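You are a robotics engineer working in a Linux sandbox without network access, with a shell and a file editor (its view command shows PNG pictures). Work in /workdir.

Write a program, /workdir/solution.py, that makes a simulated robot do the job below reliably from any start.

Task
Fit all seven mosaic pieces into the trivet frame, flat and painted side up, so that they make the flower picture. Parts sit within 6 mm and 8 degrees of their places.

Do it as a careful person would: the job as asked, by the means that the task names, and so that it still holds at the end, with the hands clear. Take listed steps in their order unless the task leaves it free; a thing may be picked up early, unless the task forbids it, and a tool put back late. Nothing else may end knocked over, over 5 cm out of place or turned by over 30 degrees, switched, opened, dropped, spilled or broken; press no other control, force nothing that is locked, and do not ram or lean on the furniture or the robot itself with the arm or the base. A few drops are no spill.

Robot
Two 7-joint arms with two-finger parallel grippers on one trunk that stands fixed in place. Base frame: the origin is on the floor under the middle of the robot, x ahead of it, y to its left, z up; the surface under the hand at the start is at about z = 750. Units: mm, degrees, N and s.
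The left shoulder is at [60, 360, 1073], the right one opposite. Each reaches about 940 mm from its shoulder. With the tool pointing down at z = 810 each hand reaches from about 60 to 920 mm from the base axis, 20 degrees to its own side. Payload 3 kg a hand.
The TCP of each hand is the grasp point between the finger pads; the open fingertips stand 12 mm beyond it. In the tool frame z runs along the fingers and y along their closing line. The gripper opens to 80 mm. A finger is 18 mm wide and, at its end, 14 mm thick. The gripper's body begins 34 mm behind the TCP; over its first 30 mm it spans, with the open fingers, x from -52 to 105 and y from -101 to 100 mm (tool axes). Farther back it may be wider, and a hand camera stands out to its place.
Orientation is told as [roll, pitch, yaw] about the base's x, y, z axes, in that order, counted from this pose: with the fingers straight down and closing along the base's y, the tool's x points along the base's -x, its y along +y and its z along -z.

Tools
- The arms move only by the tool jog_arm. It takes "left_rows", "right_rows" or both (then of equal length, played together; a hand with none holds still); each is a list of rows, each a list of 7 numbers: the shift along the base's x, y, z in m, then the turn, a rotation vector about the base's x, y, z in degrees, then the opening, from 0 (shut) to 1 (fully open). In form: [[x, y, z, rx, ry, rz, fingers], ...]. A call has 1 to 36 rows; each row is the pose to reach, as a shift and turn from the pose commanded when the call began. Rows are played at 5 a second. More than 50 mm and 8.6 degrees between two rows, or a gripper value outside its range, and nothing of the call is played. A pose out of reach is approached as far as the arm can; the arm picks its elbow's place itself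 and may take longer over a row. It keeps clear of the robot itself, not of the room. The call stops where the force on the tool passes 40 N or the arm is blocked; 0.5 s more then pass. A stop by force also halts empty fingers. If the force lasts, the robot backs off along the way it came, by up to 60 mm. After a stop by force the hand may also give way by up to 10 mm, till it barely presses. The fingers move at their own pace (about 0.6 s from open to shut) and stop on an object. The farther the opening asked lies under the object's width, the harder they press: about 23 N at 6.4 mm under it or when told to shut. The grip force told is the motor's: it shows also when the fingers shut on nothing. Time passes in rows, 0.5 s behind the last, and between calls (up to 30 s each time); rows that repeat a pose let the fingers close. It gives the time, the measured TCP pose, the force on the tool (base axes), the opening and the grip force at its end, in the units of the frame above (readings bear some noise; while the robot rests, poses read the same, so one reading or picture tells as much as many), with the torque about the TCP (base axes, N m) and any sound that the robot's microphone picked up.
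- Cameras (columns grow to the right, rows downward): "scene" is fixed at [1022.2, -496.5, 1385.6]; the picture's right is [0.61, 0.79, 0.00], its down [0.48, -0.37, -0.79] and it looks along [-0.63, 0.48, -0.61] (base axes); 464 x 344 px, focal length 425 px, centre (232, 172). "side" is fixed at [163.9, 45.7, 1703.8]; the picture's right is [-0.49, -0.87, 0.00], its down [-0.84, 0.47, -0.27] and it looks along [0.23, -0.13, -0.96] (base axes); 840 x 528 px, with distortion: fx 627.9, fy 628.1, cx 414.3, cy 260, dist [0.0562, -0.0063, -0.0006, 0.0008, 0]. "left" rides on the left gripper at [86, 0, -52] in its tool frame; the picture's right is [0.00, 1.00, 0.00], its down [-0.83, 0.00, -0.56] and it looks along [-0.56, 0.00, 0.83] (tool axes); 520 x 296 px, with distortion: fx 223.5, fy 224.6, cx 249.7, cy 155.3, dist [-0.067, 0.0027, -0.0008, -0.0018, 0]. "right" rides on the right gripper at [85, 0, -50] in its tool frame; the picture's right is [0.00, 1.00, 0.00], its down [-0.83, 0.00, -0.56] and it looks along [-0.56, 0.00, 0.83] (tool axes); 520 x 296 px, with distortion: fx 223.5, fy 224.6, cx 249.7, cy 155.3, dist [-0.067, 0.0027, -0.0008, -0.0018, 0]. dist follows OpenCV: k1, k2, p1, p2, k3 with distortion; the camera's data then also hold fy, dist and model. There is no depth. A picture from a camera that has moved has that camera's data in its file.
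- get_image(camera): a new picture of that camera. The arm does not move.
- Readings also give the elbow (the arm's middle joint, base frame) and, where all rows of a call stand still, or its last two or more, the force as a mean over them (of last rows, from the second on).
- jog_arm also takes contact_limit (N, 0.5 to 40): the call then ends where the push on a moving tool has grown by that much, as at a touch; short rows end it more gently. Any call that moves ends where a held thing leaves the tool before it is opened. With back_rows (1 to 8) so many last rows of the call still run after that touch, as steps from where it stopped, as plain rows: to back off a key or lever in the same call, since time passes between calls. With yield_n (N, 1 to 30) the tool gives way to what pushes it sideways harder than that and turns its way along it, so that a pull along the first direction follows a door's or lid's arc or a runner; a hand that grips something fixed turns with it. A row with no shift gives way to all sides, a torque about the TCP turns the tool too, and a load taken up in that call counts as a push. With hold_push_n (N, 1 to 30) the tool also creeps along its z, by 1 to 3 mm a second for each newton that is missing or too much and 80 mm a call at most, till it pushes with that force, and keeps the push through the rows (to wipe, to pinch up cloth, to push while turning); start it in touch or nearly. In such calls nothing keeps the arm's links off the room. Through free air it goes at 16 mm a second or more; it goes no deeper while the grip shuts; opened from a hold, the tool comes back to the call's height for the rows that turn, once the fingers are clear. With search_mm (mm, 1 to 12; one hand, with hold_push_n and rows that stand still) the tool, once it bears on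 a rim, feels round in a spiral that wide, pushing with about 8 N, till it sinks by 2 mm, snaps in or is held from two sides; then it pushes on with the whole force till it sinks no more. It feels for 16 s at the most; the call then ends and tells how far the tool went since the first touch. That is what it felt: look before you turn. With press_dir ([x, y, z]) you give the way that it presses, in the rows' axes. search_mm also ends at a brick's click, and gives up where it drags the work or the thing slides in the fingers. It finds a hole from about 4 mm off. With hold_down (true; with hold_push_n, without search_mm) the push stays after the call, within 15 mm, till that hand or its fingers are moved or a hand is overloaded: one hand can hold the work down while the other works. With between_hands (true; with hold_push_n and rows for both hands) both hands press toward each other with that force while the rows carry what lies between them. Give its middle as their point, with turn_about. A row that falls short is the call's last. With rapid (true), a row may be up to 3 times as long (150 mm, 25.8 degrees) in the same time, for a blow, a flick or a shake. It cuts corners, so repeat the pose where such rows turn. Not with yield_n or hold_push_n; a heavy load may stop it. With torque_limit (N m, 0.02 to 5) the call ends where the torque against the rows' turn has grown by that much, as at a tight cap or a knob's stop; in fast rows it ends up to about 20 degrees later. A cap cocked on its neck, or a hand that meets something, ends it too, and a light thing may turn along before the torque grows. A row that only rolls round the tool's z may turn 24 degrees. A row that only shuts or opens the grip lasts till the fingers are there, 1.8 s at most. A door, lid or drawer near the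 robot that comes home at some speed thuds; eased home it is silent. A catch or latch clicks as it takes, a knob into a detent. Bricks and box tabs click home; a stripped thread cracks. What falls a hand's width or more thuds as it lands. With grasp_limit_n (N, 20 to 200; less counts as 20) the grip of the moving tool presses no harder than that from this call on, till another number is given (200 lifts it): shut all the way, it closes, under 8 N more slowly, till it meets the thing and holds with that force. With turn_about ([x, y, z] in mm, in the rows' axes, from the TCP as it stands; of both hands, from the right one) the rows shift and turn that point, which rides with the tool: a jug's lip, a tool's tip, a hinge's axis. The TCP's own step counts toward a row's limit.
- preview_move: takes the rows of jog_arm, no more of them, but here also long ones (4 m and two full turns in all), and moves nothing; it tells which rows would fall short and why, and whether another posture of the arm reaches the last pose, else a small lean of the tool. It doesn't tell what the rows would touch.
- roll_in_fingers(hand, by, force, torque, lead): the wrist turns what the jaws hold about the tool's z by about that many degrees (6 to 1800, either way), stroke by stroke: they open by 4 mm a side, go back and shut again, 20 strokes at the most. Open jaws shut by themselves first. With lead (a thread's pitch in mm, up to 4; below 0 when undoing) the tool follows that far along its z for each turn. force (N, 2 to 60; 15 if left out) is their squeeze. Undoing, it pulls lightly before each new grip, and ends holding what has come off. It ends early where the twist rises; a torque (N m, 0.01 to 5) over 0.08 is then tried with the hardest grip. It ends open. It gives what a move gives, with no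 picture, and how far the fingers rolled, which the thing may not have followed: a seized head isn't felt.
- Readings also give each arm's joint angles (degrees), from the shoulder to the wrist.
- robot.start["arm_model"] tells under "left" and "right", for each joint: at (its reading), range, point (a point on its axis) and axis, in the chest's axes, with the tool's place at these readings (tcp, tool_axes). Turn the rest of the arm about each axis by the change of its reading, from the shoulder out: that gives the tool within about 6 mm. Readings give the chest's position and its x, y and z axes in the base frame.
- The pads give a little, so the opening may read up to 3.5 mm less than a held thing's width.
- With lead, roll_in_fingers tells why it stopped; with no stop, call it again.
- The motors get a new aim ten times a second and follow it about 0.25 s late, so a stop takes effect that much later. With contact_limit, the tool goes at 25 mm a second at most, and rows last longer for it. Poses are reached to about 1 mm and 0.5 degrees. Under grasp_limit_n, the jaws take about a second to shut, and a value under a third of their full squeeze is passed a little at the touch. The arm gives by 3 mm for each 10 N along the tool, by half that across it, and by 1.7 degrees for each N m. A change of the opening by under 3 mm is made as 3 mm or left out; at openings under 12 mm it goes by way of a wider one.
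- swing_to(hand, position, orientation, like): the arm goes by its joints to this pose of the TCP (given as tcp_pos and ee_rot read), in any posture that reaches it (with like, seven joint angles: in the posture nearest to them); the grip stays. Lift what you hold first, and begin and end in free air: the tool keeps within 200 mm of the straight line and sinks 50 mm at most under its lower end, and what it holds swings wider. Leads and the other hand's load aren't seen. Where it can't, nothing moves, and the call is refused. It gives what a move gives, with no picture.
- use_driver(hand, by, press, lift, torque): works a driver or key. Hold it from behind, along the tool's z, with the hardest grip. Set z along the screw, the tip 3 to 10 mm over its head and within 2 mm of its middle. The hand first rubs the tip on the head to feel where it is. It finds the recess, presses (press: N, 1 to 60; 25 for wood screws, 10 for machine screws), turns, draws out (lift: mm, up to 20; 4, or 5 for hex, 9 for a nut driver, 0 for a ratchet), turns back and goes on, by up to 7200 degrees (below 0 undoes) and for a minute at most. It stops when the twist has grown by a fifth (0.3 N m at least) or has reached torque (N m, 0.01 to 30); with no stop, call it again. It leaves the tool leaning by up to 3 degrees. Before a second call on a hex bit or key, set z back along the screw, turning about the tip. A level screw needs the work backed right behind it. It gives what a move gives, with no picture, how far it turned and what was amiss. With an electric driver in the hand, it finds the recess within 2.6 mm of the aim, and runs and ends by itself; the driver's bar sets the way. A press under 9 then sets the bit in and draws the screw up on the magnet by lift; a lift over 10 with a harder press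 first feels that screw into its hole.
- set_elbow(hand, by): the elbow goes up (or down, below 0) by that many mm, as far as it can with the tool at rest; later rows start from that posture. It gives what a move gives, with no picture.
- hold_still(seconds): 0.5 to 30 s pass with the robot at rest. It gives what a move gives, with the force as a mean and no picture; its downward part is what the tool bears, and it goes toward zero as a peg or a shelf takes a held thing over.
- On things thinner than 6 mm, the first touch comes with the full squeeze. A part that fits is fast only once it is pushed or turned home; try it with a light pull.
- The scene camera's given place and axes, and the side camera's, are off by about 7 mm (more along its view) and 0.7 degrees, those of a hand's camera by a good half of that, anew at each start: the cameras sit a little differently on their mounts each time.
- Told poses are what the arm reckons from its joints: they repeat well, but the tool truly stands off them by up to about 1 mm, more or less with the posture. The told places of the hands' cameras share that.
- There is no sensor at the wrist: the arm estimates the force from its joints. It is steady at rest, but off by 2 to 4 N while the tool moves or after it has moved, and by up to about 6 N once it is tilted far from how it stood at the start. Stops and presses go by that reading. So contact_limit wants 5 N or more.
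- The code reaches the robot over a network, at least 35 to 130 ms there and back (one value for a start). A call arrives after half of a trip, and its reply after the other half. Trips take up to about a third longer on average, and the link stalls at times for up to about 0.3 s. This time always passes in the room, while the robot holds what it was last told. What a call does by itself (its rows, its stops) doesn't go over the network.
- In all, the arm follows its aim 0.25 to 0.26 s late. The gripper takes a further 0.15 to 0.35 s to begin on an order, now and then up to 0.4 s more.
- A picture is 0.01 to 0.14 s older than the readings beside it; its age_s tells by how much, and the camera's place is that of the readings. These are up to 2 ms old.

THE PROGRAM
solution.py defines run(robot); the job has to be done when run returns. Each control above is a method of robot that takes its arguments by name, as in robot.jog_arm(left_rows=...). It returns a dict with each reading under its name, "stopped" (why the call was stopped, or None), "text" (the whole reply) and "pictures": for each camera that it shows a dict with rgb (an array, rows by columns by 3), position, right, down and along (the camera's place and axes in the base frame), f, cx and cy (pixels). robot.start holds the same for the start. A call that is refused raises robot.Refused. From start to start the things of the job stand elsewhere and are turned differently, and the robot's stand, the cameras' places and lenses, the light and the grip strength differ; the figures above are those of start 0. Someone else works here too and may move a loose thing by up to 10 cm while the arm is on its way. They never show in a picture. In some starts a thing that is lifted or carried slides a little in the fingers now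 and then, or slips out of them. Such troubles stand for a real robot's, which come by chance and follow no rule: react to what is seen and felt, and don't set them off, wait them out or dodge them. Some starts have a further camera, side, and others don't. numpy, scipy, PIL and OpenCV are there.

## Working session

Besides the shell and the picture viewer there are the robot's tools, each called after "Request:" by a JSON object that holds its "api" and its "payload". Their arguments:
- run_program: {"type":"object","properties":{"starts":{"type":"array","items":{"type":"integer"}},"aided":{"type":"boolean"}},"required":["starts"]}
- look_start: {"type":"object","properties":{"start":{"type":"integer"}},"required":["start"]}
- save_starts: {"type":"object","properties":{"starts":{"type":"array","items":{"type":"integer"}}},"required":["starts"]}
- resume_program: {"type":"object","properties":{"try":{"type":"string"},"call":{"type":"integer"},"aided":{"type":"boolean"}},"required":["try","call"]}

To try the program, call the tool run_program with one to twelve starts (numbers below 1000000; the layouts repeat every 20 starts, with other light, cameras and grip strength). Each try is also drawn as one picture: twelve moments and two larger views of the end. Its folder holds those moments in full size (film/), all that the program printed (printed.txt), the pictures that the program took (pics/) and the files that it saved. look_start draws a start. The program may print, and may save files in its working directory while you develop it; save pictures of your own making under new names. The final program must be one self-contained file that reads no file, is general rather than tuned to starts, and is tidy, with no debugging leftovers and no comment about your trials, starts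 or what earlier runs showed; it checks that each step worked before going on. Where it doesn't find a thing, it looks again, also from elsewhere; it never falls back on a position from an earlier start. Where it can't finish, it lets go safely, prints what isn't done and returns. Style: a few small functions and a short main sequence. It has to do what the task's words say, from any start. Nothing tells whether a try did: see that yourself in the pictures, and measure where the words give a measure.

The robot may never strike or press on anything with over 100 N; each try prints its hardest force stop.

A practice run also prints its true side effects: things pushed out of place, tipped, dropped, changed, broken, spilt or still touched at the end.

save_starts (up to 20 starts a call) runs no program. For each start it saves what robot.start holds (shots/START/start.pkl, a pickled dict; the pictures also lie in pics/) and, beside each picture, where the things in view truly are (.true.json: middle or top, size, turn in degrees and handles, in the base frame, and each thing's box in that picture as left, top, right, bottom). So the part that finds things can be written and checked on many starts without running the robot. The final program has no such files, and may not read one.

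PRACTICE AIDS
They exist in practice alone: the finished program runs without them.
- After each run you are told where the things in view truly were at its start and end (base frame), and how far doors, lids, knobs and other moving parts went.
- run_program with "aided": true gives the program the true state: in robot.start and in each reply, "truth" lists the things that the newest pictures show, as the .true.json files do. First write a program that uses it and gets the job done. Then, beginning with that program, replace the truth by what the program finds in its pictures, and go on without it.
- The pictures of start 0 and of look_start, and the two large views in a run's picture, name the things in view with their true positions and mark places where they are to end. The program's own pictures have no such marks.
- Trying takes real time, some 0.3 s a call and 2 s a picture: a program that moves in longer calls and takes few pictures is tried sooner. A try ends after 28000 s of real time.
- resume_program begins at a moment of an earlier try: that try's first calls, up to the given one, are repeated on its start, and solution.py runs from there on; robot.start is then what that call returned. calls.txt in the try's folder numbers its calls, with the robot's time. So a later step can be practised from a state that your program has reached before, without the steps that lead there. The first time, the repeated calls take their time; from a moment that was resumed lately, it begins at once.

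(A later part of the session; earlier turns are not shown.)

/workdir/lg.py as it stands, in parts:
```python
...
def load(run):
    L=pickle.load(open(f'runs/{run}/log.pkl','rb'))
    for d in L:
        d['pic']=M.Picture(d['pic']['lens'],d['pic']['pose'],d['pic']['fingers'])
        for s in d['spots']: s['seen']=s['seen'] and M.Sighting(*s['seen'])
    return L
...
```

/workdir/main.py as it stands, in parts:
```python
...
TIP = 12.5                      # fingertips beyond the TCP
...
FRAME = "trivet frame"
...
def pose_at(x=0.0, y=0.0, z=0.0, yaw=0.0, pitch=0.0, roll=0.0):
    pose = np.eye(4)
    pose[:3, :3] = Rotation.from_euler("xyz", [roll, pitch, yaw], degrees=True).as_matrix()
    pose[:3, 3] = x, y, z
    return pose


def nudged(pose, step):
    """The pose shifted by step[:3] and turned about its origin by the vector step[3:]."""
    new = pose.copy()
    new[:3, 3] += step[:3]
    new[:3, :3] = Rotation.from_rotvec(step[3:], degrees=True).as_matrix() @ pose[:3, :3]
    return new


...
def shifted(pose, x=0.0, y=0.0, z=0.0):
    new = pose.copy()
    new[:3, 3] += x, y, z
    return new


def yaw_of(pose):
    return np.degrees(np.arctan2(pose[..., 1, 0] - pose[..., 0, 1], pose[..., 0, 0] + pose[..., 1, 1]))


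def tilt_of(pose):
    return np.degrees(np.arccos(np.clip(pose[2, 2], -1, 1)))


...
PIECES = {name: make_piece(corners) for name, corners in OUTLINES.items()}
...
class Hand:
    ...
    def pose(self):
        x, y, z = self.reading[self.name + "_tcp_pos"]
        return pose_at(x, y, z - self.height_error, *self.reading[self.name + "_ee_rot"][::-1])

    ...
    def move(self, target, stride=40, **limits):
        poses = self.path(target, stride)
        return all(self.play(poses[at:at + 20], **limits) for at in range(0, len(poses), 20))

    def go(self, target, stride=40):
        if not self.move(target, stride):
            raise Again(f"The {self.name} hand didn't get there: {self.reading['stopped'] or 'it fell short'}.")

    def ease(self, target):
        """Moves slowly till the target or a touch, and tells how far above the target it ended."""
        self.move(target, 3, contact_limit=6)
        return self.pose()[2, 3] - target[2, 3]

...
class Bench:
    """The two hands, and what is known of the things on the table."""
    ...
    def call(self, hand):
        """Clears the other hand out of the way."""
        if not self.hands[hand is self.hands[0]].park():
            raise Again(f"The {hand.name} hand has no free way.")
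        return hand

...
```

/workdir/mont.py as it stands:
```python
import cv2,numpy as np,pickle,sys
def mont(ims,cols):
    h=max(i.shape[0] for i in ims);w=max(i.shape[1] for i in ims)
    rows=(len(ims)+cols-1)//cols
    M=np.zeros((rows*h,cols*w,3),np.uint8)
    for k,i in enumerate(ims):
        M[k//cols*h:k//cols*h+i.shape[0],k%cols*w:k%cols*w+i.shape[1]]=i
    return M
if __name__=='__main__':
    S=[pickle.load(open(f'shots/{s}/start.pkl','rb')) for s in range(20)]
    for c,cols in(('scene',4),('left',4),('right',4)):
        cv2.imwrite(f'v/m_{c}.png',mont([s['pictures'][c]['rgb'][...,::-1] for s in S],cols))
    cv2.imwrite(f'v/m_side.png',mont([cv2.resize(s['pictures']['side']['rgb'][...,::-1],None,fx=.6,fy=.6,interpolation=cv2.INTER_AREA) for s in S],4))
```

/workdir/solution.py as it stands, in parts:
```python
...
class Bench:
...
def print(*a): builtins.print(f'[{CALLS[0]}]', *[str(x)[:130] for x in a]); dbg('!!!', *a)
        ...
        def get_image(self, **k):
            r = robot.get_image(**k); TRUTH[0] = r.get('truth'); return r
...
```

View /workdir/v/a.png

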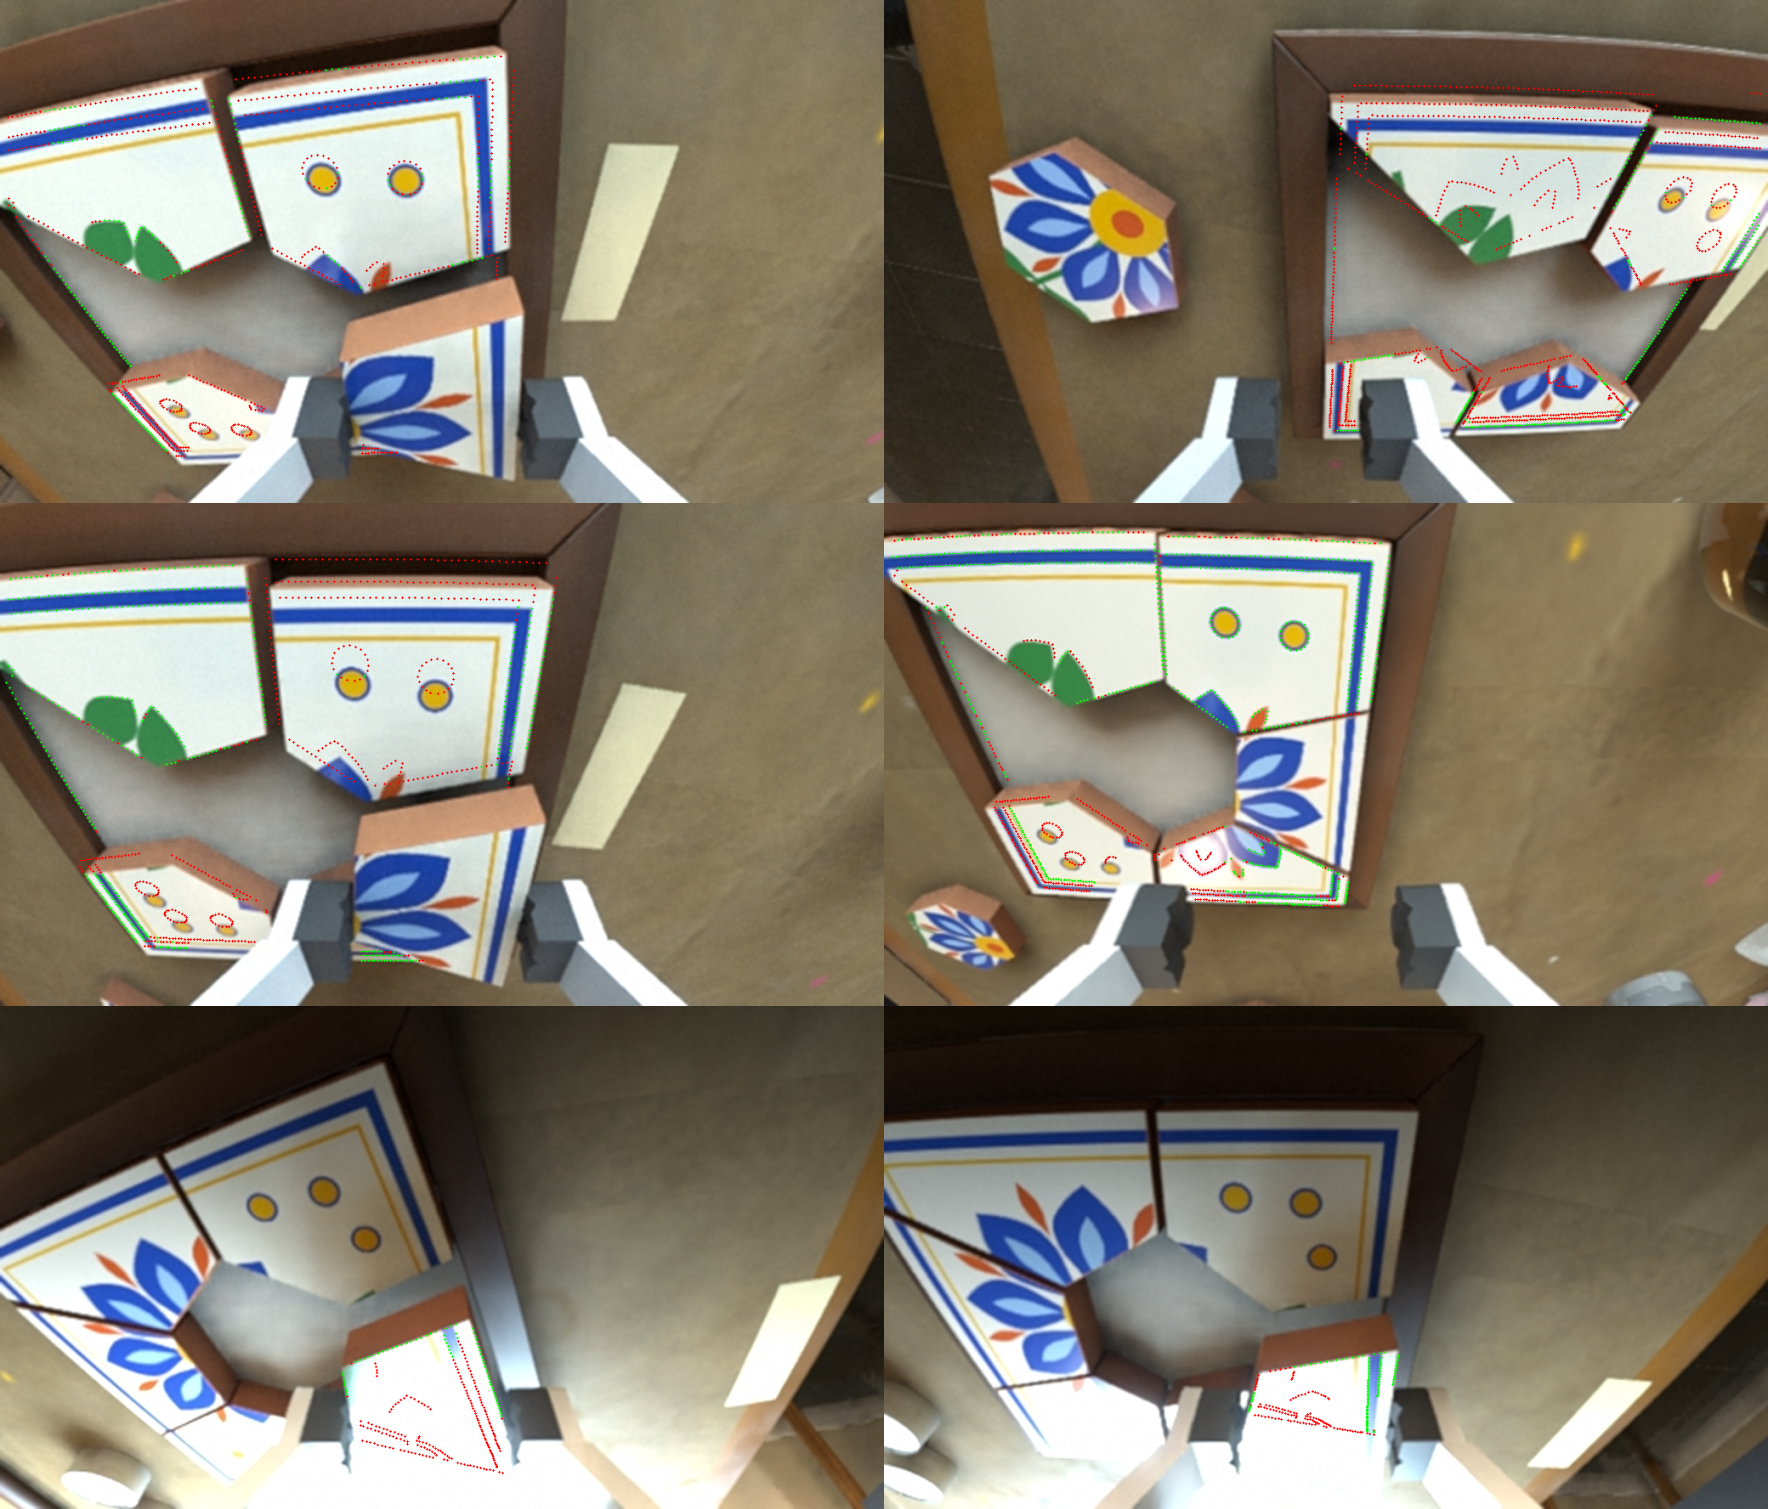

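```bash
cd /workdir && grep -v "ease\|width\|entry" runs/011_start11/dbg.txt | awk '/\[182\]/{c++} c>=1' | cut -c1-130 | head -64; grep -v "entry" runs/011_start12/dbg.txt | awk '/\[103\] stop/{c++} c>=1' | grep -v "^    \(two\|three\|side\|top\|stem\|flower\).*) $" | cut -c1-140 | sed -n 1,48p
```

```text
    [182] stop: stopped in row 8 (right hand): the held thing left the tool; the commanded pose is now the [-3.5 -0.4  0.2  0.   0
!!! The right hand didn't get there: stopped in row 8 (right hand): the held thing left the tool; the commanded pose is now the me
[253] SURVEY 
    trivet frame (705.6,-21.7,762.0 yaw -94.6 tilt 0.0) 
    leaves (633.1,-202.9,762.0 yaw -16.7 tilt 0.0) 
    two dots (746.4,16.2,769.3 yaw -94.4 tilt 0.7) 
    stem (717.1,-305.2,762.0 yaw 129.4 tilt 0.0) 
    top petals (690.9,142.0,762.0 yaw -148.5 tilt 0.0) 
    side petals (672.7,-64.9,781.5 yaw -87.5 tilt 1.5) 
    flower centre (537.5,-138.1,762.0 yaw -157.7 tilt 0.0) []
    pic74 trivet frame  0.99/0.99 n120 [ 0.5 -2.1  0.3 -0.1 -0.   0.5] (706.1,-23.7,762.3 yaw -94.1 tilt 0.1)
    pic74 two dots      1.00/1.00 n341 [ 0.2 -2.5  0.9 -0.5  0.8  0.3] (746.6,13.7,770.2 yaw -94.2 tilt 0.3)
    LAID
    pic75 trivet frame  0.92/0.92 n181 [-0.5 -0.   0.3 -0.  -0.   0.3] (705.6,-23.7,762.3 yaw -93.8 tilt 0.0)
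    pic75 two dots      1.00/1.00 n341 [-0.1 -0.1 -0.3  0.1 -0.3  0. ] (746.5,13.6,769.9 yaw -94.1 tilt 0.1)
    LAID
[258] t=606.9 GRASP two dots left cost 4.6 w 63.3 grip (-2.6,2.2,6.5 yaw 50.0 tilt 0.0) to place
    pic76 two dots      1.00/1.00 n341 [ 0.2  0.  -0.1 -0.1 -0.1 -0. ] (746.7,13.6,769.8 yaw -94.2 tilt 0.1)
    pic77 two dots      0.98/0.94 n319 [ 0.2 -0.4  0.5 -0.   0.1 -0. ] (747.0,15.5,803.3 yaw -93.7 tilt 0.1)
    pic77 trivet frame  0.90/0.90 n150 [ 0.1 -0.2  0.4  0.1 -0.1 -0.2] (705.7,-23.9,762.4 yaw -93.9 tilt 0.1)
    pic78 trivet frame  0.88/0.88 n149 [ 0.   0.   0.3 -0.  -0.1  0.1] (705.7,-23.8,762.3 yaw -93.8 tilt 0.1)
    pic78 two dots      0.98/0.99 n335 [-0.3  0.8 -0.5 -0.2  0.  -0.4] (746.4,16.8,770.0 yaw -94.3 tilt 0.1)
    LAID two d[-0.7 -0.3 -0.4]
!!! The three dots has yet to be found.
[295] SURVEY 
    trivet frame (706.6,-21.7,762.0 yaw -93.9 tilt 0.0) 
    leaves (633.0,-202.6,762.0 yaw -16.7 tilt 0.0) 
    stem (719.6,-305.4,762.0 yaw 129.2 tilt 0.0) 
    top petals (691.3,142.0,762.0 yaw -148.4 tilt 0.0) 
    side petals (672.3,-61.4,779.9 yaw -87.3 tilt 0.6) 
    flower centre (537.4,-137.7,762.0 yaw -157.8 tilt 0.0) 
    three dots (655.4,-51.2,791.9 yaw -95.5 tilt 12.9) ['two dots']
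!!! The side petals is in the way and can't be moved.
!!! Not laid: three dots, side petals, leaves, top petals, stem, flower centre.
!!! real 1104 cpu 225 pictures 87
    [103] stop: stopped in row 8 (left hand): the held thing left the tool; the commanded pose is now the  [-42.  117.4   0.    0.2  -0.2  2
!!! The left hand didn't get there: stopped in row 8 (left hand): the held thing left the tool; the commanded pose is now the measured one.
[116] SURVEY 
    trivet frame (604.2,-46.6,762.0 yaw -76.4 tilt 0.0) 
    leaves (562.6,-221.0,762.0 yaw -67.8 tilt 0.0) 
    flower centre (593.0,-356.8,762.0 yaw 166.9 tilt 0.0) ['two dots', 'three dots']
[116] t=236.8 GRASP side petals right cost 2.0 w 44.1 grip (-4.9,2.0,6.5 yaw 90.0 tilt 0.0) to place
    pic32 side petals   0.99/1.00 n347 [-2.5  0.1  0.8 -0.5  0.2 -0.1] (580.3,65.0,762.8 yaw -42.8 tilt 0.5)
    [120] ease [ 0.4 -0.6  0.2  0.2 -0.1  0.1] F [-0.3, -0.4, 1.4] w 52.1
    width 43.1 35.6 yaw 47
    pic33 side petals   0.98/0.94 n312 [ 0.5 -0.   0.1  0.4 -0.3  0.1] (641.8,-87.5,790.1 yaw -76.4 tilt 0.6)
    pic33 trivet frame  0.90/0.87 n552 [ 0.9 -0.1  0.7  0.2 -0.   0.2] (605.1,-46.7,762.7 yaw -76.2 tilt 0.2)
    [126] ease [ 0.2  0.2  0.3 -0.1  0.1 -0.2] F [-0.9, 0.3, 0.3] w 43.1
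    [127] ease [-0.   0.7  0.1 -0.1  0.1 -0.2] F [-0.8, -0.7, 0.2] w 43.1
    [128] ease [-0.3 -0.1  0.6 -0.1  0.1 -0.1] F [-1.2, -0.4, 2.5] w 43.1
    pic34 trivet frame  0.95/0.99 n625 [ 0.1 -0.1  0.3  0.1 -0.  -0. ] (605.3,-46.8,762.3 yaw -76.2 tilt 0.1)
    pic34 side petals   0.94/0.93 n331 [-0.  -0.7 -0.1 -0.4  0.1  0.3] (641.8,-88.2,770.5 yaw -75.9 tilt 0.2)
    LAID two d[0.2 0.3 0.1] three[ 0.2 -0.5  0.2] side [ 0.6 -0.3  0.3]
[131] t=260.9 GRASP leaves right cost 0.4 w 43.9 grip (4.6,0.0,6.5 yaw 90.0 tilt 0.0) to place
    pic35 leaves        0.99/0.98 n293 [1.  0.4 1.  0.3 0.5 0.2] (563.6,-220.7,763.0 yaw -67.6 tilt 0.6)
    [135] ease [ 0.3  0.2  0.2 -0.1  0.  -0. ] F [1.1, -0.4, 1.1] w 52.1
    width 42.8 36.3 yaw 22
    [138] stop: stopped in row 6 (right hand): the held thing left the tool; the commanded pose is now the [ -3.5 -90.5  -0.9   0.2   0.2   
!!! The right hand didn't get there: stopped in row 6 (right hand): the held thing left the tool; the commanded pose is now the measured one
[151] SURVEY 
    trivet frame (604.8,-46.5,762.0 yaw -76.2 tilt 0.0) 
    leaves (614.9,-100.5,803.6 yaw 105.1 tilt 12.1) ['two dots', 'three dots', 'side petals']
[151] t=302.5 GRASP leaves left cost 0.8 w 43.9 grip (4.6,0.0,6.5 yaw 90.0 tilt 0.0) to place
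    pic40 leaves        0.66/0.53 n194 [ 3.9  7.8 -4.6 21.4 -5.4 -3.1] (618.8,-92.6,799.0 yaw 104.3 tilt 27.5)
!!! The leaves can't be taken as planned.
[165] SURVEY 
    trivet frame (605.0,-46.6,762.0 yaw -76.1 tilt 0.0) 
    leaves (613.7,-101.2,805.0 yaw 105.5 tilt 11.3) ['two dots', 'three dots', 'side petals']
[165] t=341.0 GRASP leaves left cost 0.4 w 43.9 grip (4.6,0.0,6.5 yaw -90.0 tilt 0.0) to place
!!! The leaves isn't seen where it was expected.
[177] SURVEY 
    trivet frame (605.0,-46.7,762.0 yaw -76.2 tilt 0.0) 
    leaves (615.5,-100.7,804.3 yaw 105.0 tilt 7.9) ['two dots', 'three dots', 'side petals']
[177] t=376.2 GRASP leaves right cost 1.1 w 43.9 grip (4.6,0.0,6.5 yaw -90.0 tilt 0.0) to place
    pic50 leaves        0.65/0.52 n191 [11.3  8.7 -9.4 16.8  3.8 -3.2] (626.8,-92.0,794.9 yaw 102.8 tilt 22.9)
    [181] ease [ 0.8 -0.5  0.1 -0.1 -0.2  0.2] F [-0.1, -1.9, 2.3] w 52.1
!!! The fingers didn't get a proper hold of the leaves.
[195] SURVEY 
    trivet frame (605.1,-46.6,762.0 yaw -76.2 tilt 0.0) 
    leaves (615.9,-100.3,803.8 yaw 104.9 tilt 9.3) ['two dots', 'three dots', 'side petals']
[195] t=415.6 GRASP leaves left cost 5.4 w 43.9 grip (4.6,0.0,6.5 yaw 90.0 tilt 0.0) to place
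!!! The leaves isn't seen where it was expected.
[209] SURVEY 
```

```bash
cd /workdir && python - <<'EOF'
import lg,cv2,numpy as np,main as M
from mont import mont
L=lg.load('011_start12')
print([t for t in L[39]['truth'] if t['name']=='mosaic piece' and t['centre'][2]>757])
up=lambda d:cv2.resize(d['pic'].lens['rgb'][...,::-1],None,fx=1.5,fy=1.5,interpolation=cv2.INTER_CUBIC)
ims=[up(L[k]) for k in (37,39,40,50)]
L=lg.load('011_start11')
ks=[k for k,d in enumerate(L) if 182<d['call']<200];print(ks)
print([t for t in L[ks[1]]['truth'] if t['name']=='mosaic piece' and t['centre'][2]>757])
ims+=[up(L[k]) for k in (ks[1],78)]
cv2.imwrite('v/a.png',mont(ims,2))
EOF
```

```text
[{'name': 'mosaic piece', 'centre': [633.0, 1.0, 764.0], 'size': [50.0, 56.0, 12.0], 'yaw': -76.0, 'tilt': 0, 'foot_top_z': [758.0, 770.0]}, {'name': 'mosaic piece', 'centre': [643.0, -83.0, 764.0], 'size': [44.0, 76.0, 12.0], 'yaw': -76.0, 'tilt': 0, 'foot_top_z': [758.0, 770.0]}, {'name': 'mosaic piece', 'centre': [579.0, -94.0, 764.0], 'size': [53.0, 57.0, 12.0], 'yaw': -76.0, 'tilt': 0, 'foot_top_z': [758.0, 770.0]}, {'name': 'mosaic piece', 'centre': [566.0, -150.0, 764.0], 'size': [44.0, 76.0, 12.0], 'yaw': -65.0, 'tilt': 26, 'foot_top_z': [746.0, 782.0]}]
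[46, 47, 48, 49, 50]
[{'name': 'mosaic piece', 'centre': [746.0, 12.0, 764.0], 'size': [50.0, 56.0, 12.0], 'yaw': -95.0, 'tilt': 0, 'foot_top_z': [758.0, 770.0]}, {'name': 'mosaic piece', 'centre': [674.0, -58.0, 776.0], 'size': [44.0, 76.0, 12.0], 'yaw': -88.0, 'tilt': 0, 'foot_top_z': [770.0, 782.0]}, {'name': 'mosaic piece', 'centre': [666.0, -59.0, 764.0], 'size': [53.0, 57.0, 12.0], 'yaw': -94.0, 'tilt': 0, 'foot_top_z': [758.0, 770.0]}]
```

View /workdir/v/a.png

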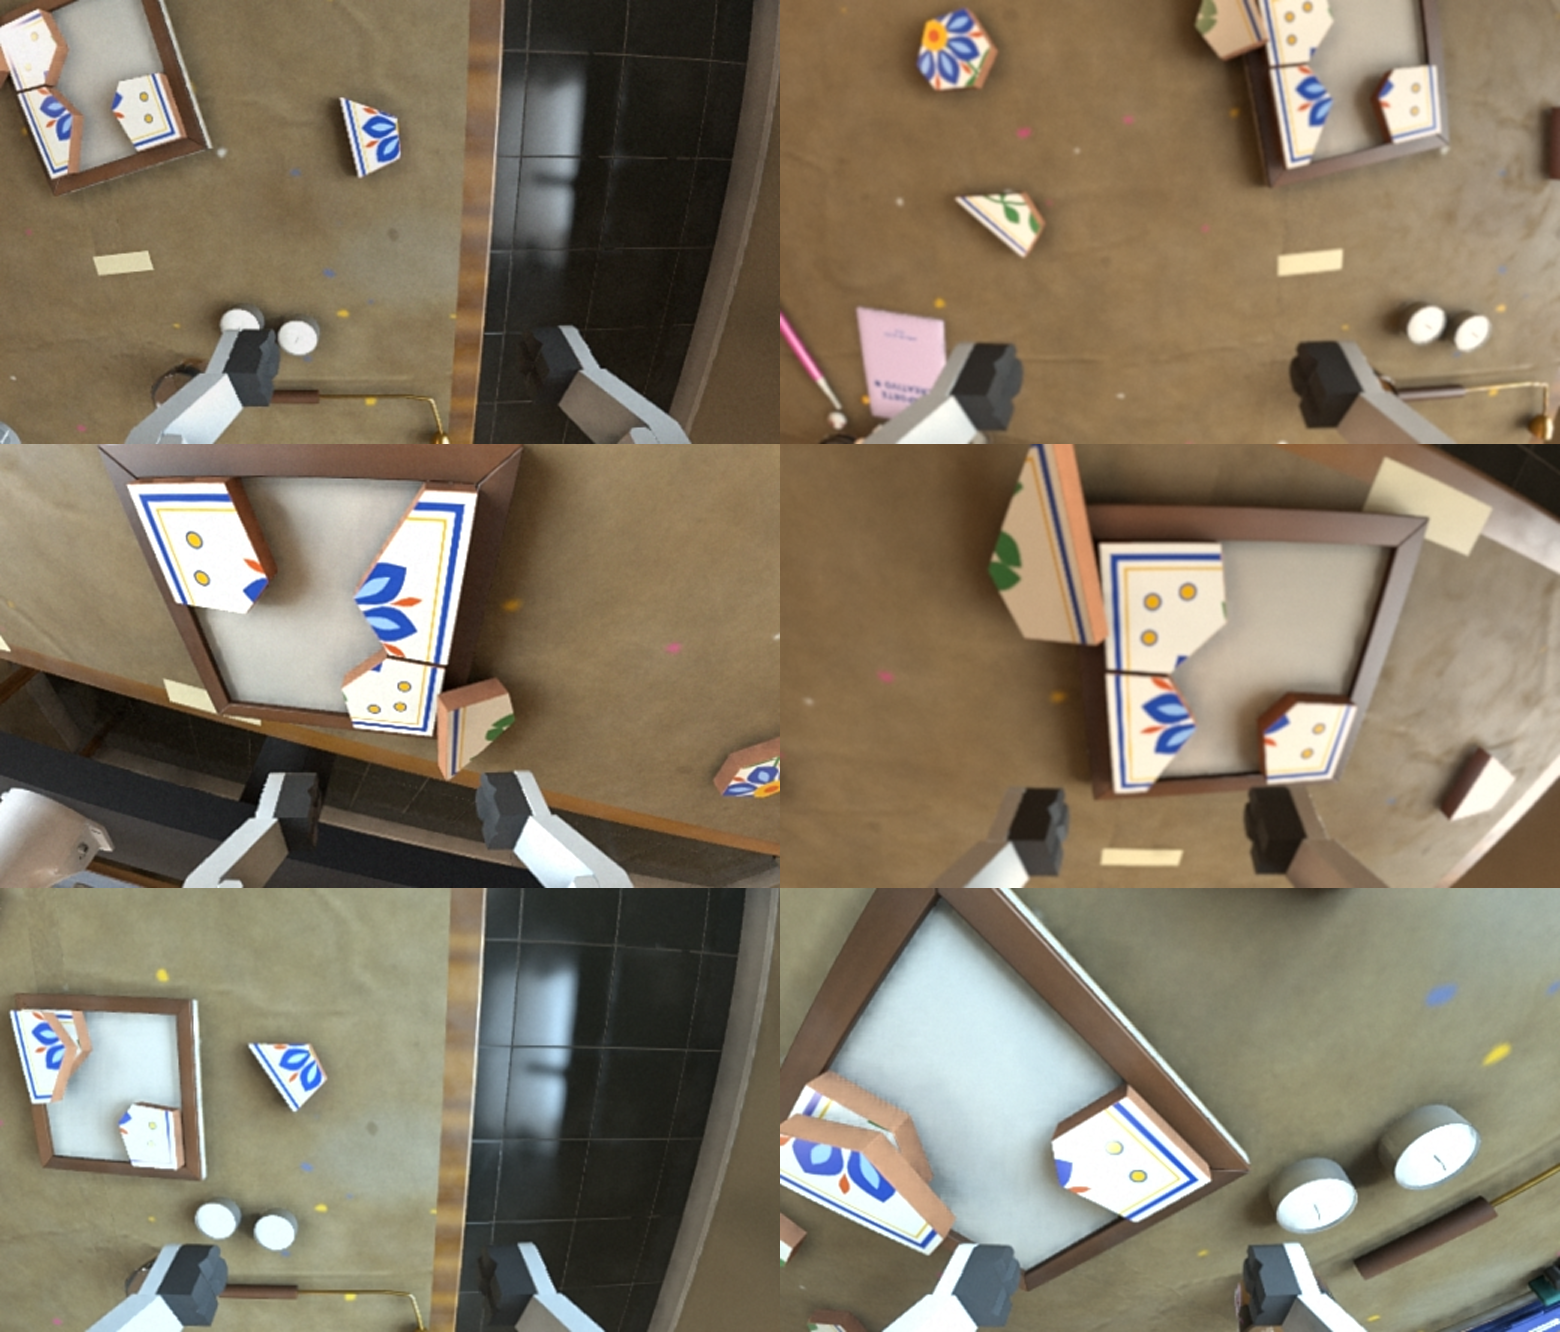

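```bash
cd /workdir && cat > test_slide.txt <<'EOF'


def run(robot):
    np.set_printoptions(suppress=True, precision=1, linewidth=200)
    bench = Bench(robot); hand = bench.call(bench.hands[1])
    def truth():
        r = robot.get_image(camera='scene')
        print([(t['centre'], t['yaw'], t['tilt']) for t in r['truth'] if t['name'] in ('mosaic piece', FRAME) and abs(t['centre'][1] + 130) < 100 and t['centre'][0] < 620])
    def slide(x, y, z, dx, dy, push):
        touch = pose_at(x, y, z + TIP, 20)
        hand.opening = 0
        hand.go(shifted(touch, z=40))
        print('touch', hand.ease(shifted(touch, z=-8)), hand.pose()[:3, 3])
        hand.move(shifted(hand.aim, dx, dy), 3, hold_push_n=push)
        print(hand.pose()[:3, 3], hand.reading['right_contact_force'], hand.reading['stopped'], hand.reading['clock'])
        hand.go(shifted(hand.aim, z=45))
        truth()
    truth()
    slide(567, -153, 769, 9, -29, 8)
    slide(575, -180, 762, -10, -20, 8)
EOF
cat main.py test_slide.txt > solution.py; python - <<'EOF'
import main as M,numpy as np
for n,p in M.PIECES.items():
    g=p.grips;m=np.array([abs(M.tilt_of(q))<1 for q in g.poses])
    print(n,len(g.costs),sorted({(int(round(M.yaw_of(q)))%180,int(round(w))) for q,w in zip(g.poses[m],g.widths[m])}))
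EOF
```

```text
two dots 1072 [(0, 54), (0, 55), (0, 56), (50, 63), (90, 45), (90, 46), (90, 47), (90, 48), (90, 49), (90, 50), (103, 46), (103, 47), (103, 48), (103, 49), (103, 50), (103, 51), (103, 52), (174, 54), (174, 55), (174, 56), (174, 57)]
three dots 960 [(0, 55), (0, 56), (0, 57), (45, 60), (90, 50), (90, 51), (90, 52), (90, 53), (100, 50), (100, 51), (100, 52), (100, 53), (100, 54), (173, 55), (173, 56), (173, 57)]
side petals 112 [(90, 44)]
leaves 448 [(47, 55), (90, 40), (90, 41), (90, 42), (90, 43), (90, 44), (106, 40), (106, 41), (106, 42), (106, 43), (106, 44), (106, 45), (106, 46)]
top petals 672 [(0, 39), (0, 40), (0, 41), (0, 42), (58, 57), (103, 66), (173, 40), (173, 41), (173, 42)]
stem 496 [(0, 37), (0, 38), (0, 39), (0, 40), (0, 41), (0, 42), (47, 55), (161, 38), (161, 39), (161, 40), (161, 41), (161, 42), (161, 43), (161, 44)]
flower centre 1008 [(45, 57), (45, 58), (48, 57), (48, 58), (108, 52), (108, 53), (108, 54), (108, 55), (108, 56), (118, 53), (118, 54), (118, 55), (162, 51), (162, 52), (162, 53), (174, 50), (174, 51), (174, 52), (174, 53)]
```

Request:
{"api": "resume_program", "payload": {"try": "011_start12", "call": 151, "aided": true}}

```text
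start 12: the program crashed; ended at 312 s after 5 calls; force stops 0; side effects: none; picture: runs/012_start12/film.png
truly, at the start (base frame, mm): trivet frame middle [606.0, -47.0, 756.0], turned -76.0 degrees; mosaic piece middle [594.0, -354.0, 756.0], turned 166.0 degrees; mosaic piece middle [731.0, -189.0, 756.0], turned -113.0 degrees; mosaic piece middle [654.0, 191.0, 756.0], turned -168.0 degrees; mosaic piece middle [538.0, 210.0, 756.0], turned -6.0 degrees; mosaic piece middle [680.0, 106.0, 756.0], turned 143.0 degrees; mosaic piece middle [719.0, -327.0, 756.0], turned 46.0 degrees; mosaic piece middle [560.0, -227.0, 756.0], turned -68.0 degrees; new tea light middle [830.0, 60.0, 761.0], turned -90.0 degrees; new tea light middle [842.0, 115.0, 761.0], turned -90.0 degrees; amber candle holder middle [900.0, 0.0, 767.0], turned -90.0 degrees; candle snuffer middle [948.0, 161.0, 759.0], turned -90.0 degrees
truly, at the end (base frame, mm): trivet frame middle [606.0, -47.0, 756.0], turned -76.0 degrees; mosaic piece middle [594.0, -354.0, 756.0], turned 166.0 degrees; mosaic piece middle [633.0, 1.0, 764.0], turned -76.0 degrees; mosaic piece middle [654.0, 191.0, 756.0], turned -168.0 degrees; mosaic piece middle [643.0, -83.0, 764.0], turned -76.0 degrees; mosaic piece middle [579.0, -94.0, 764.0], turned -76.0 degrees; mosaic piece middle [719.0, -327.0, 756.0], turned 46.0 degrees; mosaic piece middle [572.0, -167.0, 756.0], turned -74.0 degrees; new tea light middle [830.0, 60.0, 761.0], turned -90.0 degrees; amber candle holder middle [900.0, 0.0, 767.0], turned -90.0 degrees; new tea light middle [842.0, 115.0, 761.0], turned -90.0 degrees; pink booklet middle [887.0, -459.0, 751.0], turned -98.0 degrees; pink booklet cover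 middle [887.0, -460.0, 753.0], turned to -0.0 degrees (shut 0.0, open 178.0); water bottle middle [1005.0, -290.0, 862.0], turned -50.0 degrees
truly, parts that move: lighter trigger slides from 0 (shut) to 8 (open) mm: -0 at the start, -0 to -0 on the way, -0 at the end; pink booklet cover turns from 0 (shut) to 178 (open) degrees: -0 at the start, -0 to -0 on the way, -0 at the end
[([606.0, -47.0, 756.0], -76.0, 0), ([579.0, -94.0, 764.0], -76.0, 0), ([566.0, -150.0, 764.0], -65.0, 26)]
touch 15.100000000000023 [ 568.2 -152.6  788.6]
[ 576.8 -180.5  774.4] [-0.7, 2.3, 5.4] None 310.9
Traceback (most recent call last):
  File "solution.py", line 1010, in run
    slide(567, -153, 769, 9, -29, 8)
    ~~~~~^^^^^^^^^^^^^^^^^^^^^^^^^^^
  File "solution.py", line 1007, in slide
    hand.go(shifted(hand.aim, z=45))
    ~~~~~~~^^^^^^^^^^^^^^^^^^^^^^^^^
  File "solution.py", line 477, in go
    raise Again(f"The {self.name} hand didn't get there: {self.reading['stopped'] or 'it fell short'}.")
<run_path>.Again: The right hand didn't get there: it fell short.
```

```bash
cd /workdir && python - <<'EOF'
s=open('test_slide.txt').read()
s=s.replace("hand.go(shifted(hand.aim, z=45))","hand.move(shifted(hand.aim, z=45))")
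s=s.replace("    slide(575, -180, 762, -10, -20, 8)\n","    slide(573, -167, 762, -10, -20, 8)\n    slide(579, -94, 770, -2, 8, 8)\n    slide(577, -86, 770, 2, -10, 5)\n")
open('test_slide.txt','w').write(s)
EOF
cat main.py test_slide.txt > solution.py
```

```text
(no output)
```

Request:
{"api": "resume_program", "payload": {"try": "011_start12", "call": 151, "aided": true}}

```text
start 12: the program ran to its end; ended at 336 s after 21 calls; force stops 0; side effects: none; picture: runs/013_start12/film.png
truly, at the start (base frame, mm): trivet frame middle [606.0, -47.0, 756.0], turned -76.0 degrees; mosaic piece middle [594.0, -354.0, 756.0], turned 166.0 degrees; mosaic piece middle [731.0, -189.0, 756.0], turned -113.0 degrees; mosaic piece middle [654.0, 191.0, 756.0], turned -168.0 degrees; mosaic piece middle [538.0, 210.0, 756.0], turned -6.0 degrees; mosaic piece middle [680.0, 106.0, 756.0], turned 143.0 degrees; mosaic piece middle [719.0, -327.0, 756.0], turned 46.0 degrees; mosaic piece middle [560.0, -227.0, 756.0], turned -68.0 degrees; new tea light middle [830.0, 60.0, 761.0], turned -90.0 degrees; new tea light middle [842.0, 115.0, 761.0], turned -90.0 degrees; amber candle holder middle [900.0, 0.0, 767.0], turned -90.0 degrees; candle snuffer middle [948.0, 161.0, 759.0], turned -90.0 degrees
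truly, at the end (base frame, mm): trivet frame middle [606.0, -47.0, 756.0], turned -76.0 degrees; mosaic piece middle [594.0, -354.0, 756.0], turned 166.0 degrees; mosaic piece middle [633.0, 1.0, 764.0], turned -76.0 degrees; mosaic piece middle [654.0, 191.0, 756.0], turned -168.0 degrees; mosaic piece middle [643.0, -83.0, 764.0], turned -76.0 degrees; mosaic piece middle [579.0, -94.0, 764.0], turned -76.0 degrees; mosaic piece middle [719.0, -327.0, 756.0], turned 46.0 degrees; mosaic piece middle [563.0, -186.0, 756.0], turned -75.0 degrees; new tea light middle [830.0, 60.0, 761.0], turned -90.0 degrees; amber candle holder middle [900.0, 0.0, 767.0], turned -90.0 degrees; new tea light middle [842.0, 115.0, 761.0], turned -90.0 degrees; candle snuffer middle [948.0, 161.0, 759.0], turned -90.0 degrees
truly, parts that move: pink booklet cover turns from 0 (shut) to 178 (open) degrees: -0 at the start, -0 to -0 on the way, -0 at the end
[([606.0, -47.0, 756.0], -76.0, 0), ([579.0, -94.0, 764.0], -76.0, 0), ([566.0, -150.0, 764.0], -65.0, 26)]
touch 15.299999999999955 [ 567.6 -152.5  788.8]
[ 576.5 -180.7  774.3] [-1.7, 1.6, 5.6] None 310.9
[([606.0, -47.0, 756.0], -76.0, 0), ([579.0, -94.0, 764.0], -76.0, 0), ([572.0, -167.0, 756.0], -75.0, 0)]
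touch 8.100000000000023 [ 573.2 -166.2  774.6]
[ 564.5 -184.6  774.4] [2.5, 1.6, 6.0] None 319.4
[([606.0, -47.0, 756.0], -76.0, 0), ([579.0, -94.0, 764.0], -76.0, 0), ([563.0, -186.0, 756.0], -75.0, 0)]
touch 8.0 [579.3 -93.8 782.5]
[577.9 -86.2 782.3] [-1.1, -2.6, 7.3] None 327.1
[([606.0, -47.0, 756.0], -76.0, 0), ([577.0, -86.0, 764.0], -76.0, 0), ([563.0, -186.0, 756.0], -75.0, 0)]
touch 8.0 [577.6 -86.  782.5]
[579.3 -94.6 782.4] [-2.4, 3.8, 4.8] None 334.8
[([606.0, -47.0, 756.0], -76.0, 0), ([579.0, -94.0, 764.0], -76.0, 0), ([563.0, -186.0, 756.0], -75.0, 0)]
```

```bash
cd /workdir && cat > test_slide.txt <<'EOF'


def run(robot):
    np.set_printoptions(suppress=True, precision=1, linewidth=200)
    bench = Bench(robot); hand = bench.call(bench.hands[1])
    def truth():
        r = robot.get_image(camera='scene')
        print([(t['centre'], t['yaw']) for t in r['truth'] if t['name'] in ('mosaic piece', FRAME) and norm(np.subtract(t['centre'][:2], (620, -20))) < 40])
    def slide(x, y, z, dx, dy, turn, push, opening):
        touch = pose_at(x, y, z + TIP, 20)
        hand.opening = opening
        hand.go(shifted(touch, z=40))
        hand.ease(shifted(touch, z=-8))
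        hand.move(nudged(hand.aim, np.array([dx, dy, 0, 0, 0, turn])), 2, hold_push_n=push)
        print(opening, turn, hand.pose()[:3, 3], yaw_of(hand.pose()), hand.reading['stopped'])
        hand.move(shifted(hand.aim, z=45))
        truth()
    truth()
    slide(633, 1, 770, -6, -10, 7, 6, 0)
    slide(627, -9, 770, 0, -1, -7, 6, 0)
    slide(627, -10, 770, 0, 1, 7, 6, 14)
    slide(627, -9, 770, 8, 14, 0, 6, 0)
EOF
cat main.py test_slide.txt > solution.py
```

```text
(no output)
```

Request:
{"api": "resume_program", "payload": {"try": "011_start12", "call": 151, "aided": true}}

```text
start 12: the program ran to its end; ended at 334 s after 21 calls; force stops 0; side effects: none; picture: runs/014_start12/film.png
truly, at the start (base frame, mm): trivet frame middle [606.0, -47.0, 756.0], turned -76.0 degrees; mosaic piece middle [594.0, -354.0, 756.0], turned 166.0 degrees; mosaic piece middle [731.0, -189.0, 756.0], turned -113.0 degrees; mosaic piece middle [654.0, 191.0, 756.0], turned -168.0 degrees; mosaic piece middle [538.0, 210.0, 756.0], turned -6.0 degrees; mosaic piece middle [680.0, 106.0, 756.0], turned 143.0 degrees; mosaic piece middle [719.0, -327.0, 756.0], turned 46.0 degrees; mosaic piece middle [560.0, -227.0, 756.0], turned -68.0 degrees; new tea light middle [830.0, 60.0, 761.0], turned -90.0 degrees; new tea light middle [842.0, 115.0, 761.0], turned -90.0 degrees; amber candle holder middle [900.0, 0.0, 767.0], turned -90.0 degrees; candle snuffer middle [948.0, 161.0, 759.0], turned -90.0 degrees
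truly, at the end (base frame, mm): trivet frame middle [607.0, -46.0, 756.0], turned -76.0 degrees; mosaic piece middle [594.0, -354.0, 756.0], turned 166.0 degrees; mosaic piece middle [632.0, 0.0, 764.0], turned -71.0 degrees; mosaic piece middle [654.0, 191.0, 756.0], turned -168.0 degrees; mosaic piece middle [644.0, -82.0, 764.0], turned -76.0 degrees; mosaic piece middle [579.0, -92.0, 764.0], turned -76.0 degrees; mosaic piece middle [719.0, -327.0, 756.0], turned 46.0 degrees; mosaic piece middle [567.0, -151.0, 763.0], turned -68.0 degrees; new tea light middle [830.0, 60.0, 761.0], turned -90.0 degrees; new tea light middle [842.0, 115.0, 761.0], turned -90.0 degrees; amber candle holder middle [900.0, 0.0, 767.0], turned -90.0 degrees; candle snuffer middle [948.0, 161.0, 759.0], turned -90.0 degrees
truly, parts that move: pink booklet cover turns from 0 (shut) to 178 (open) degrees: -0 at the start, -0 to -0 on the way, -0 at the end
[([606.0, -47.0, 756.0], -76.0), ([633.0, 1.0, 764.0], -76.0)]
0 7 [627.9  -7.3 782.3] 26.800000000000004 None
[([606.0, -47.0, 756.0], -76.0), ([627.0, -8.0, 764.0], -70.0)]
0 -7 [627.3 -10.2 782.4] 13.100087266506904 None
[([606.0, -47.0, 756.0], -76.0), ([626.0, -8.0, 764.0], -70.0)]
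14 7 [627.8  -9.  782.5] 27.0 None
[([606.0, -47.0, 756.0], -76.0), ([626.0, -9.0, 764.0], -70.0)]
0 0 [634.9   4.4 782.3] 20.2 None
[([607.0, -46.0, 756.0], -76.0), ([632.0, 0.0, 764.0], -71.0)]
```

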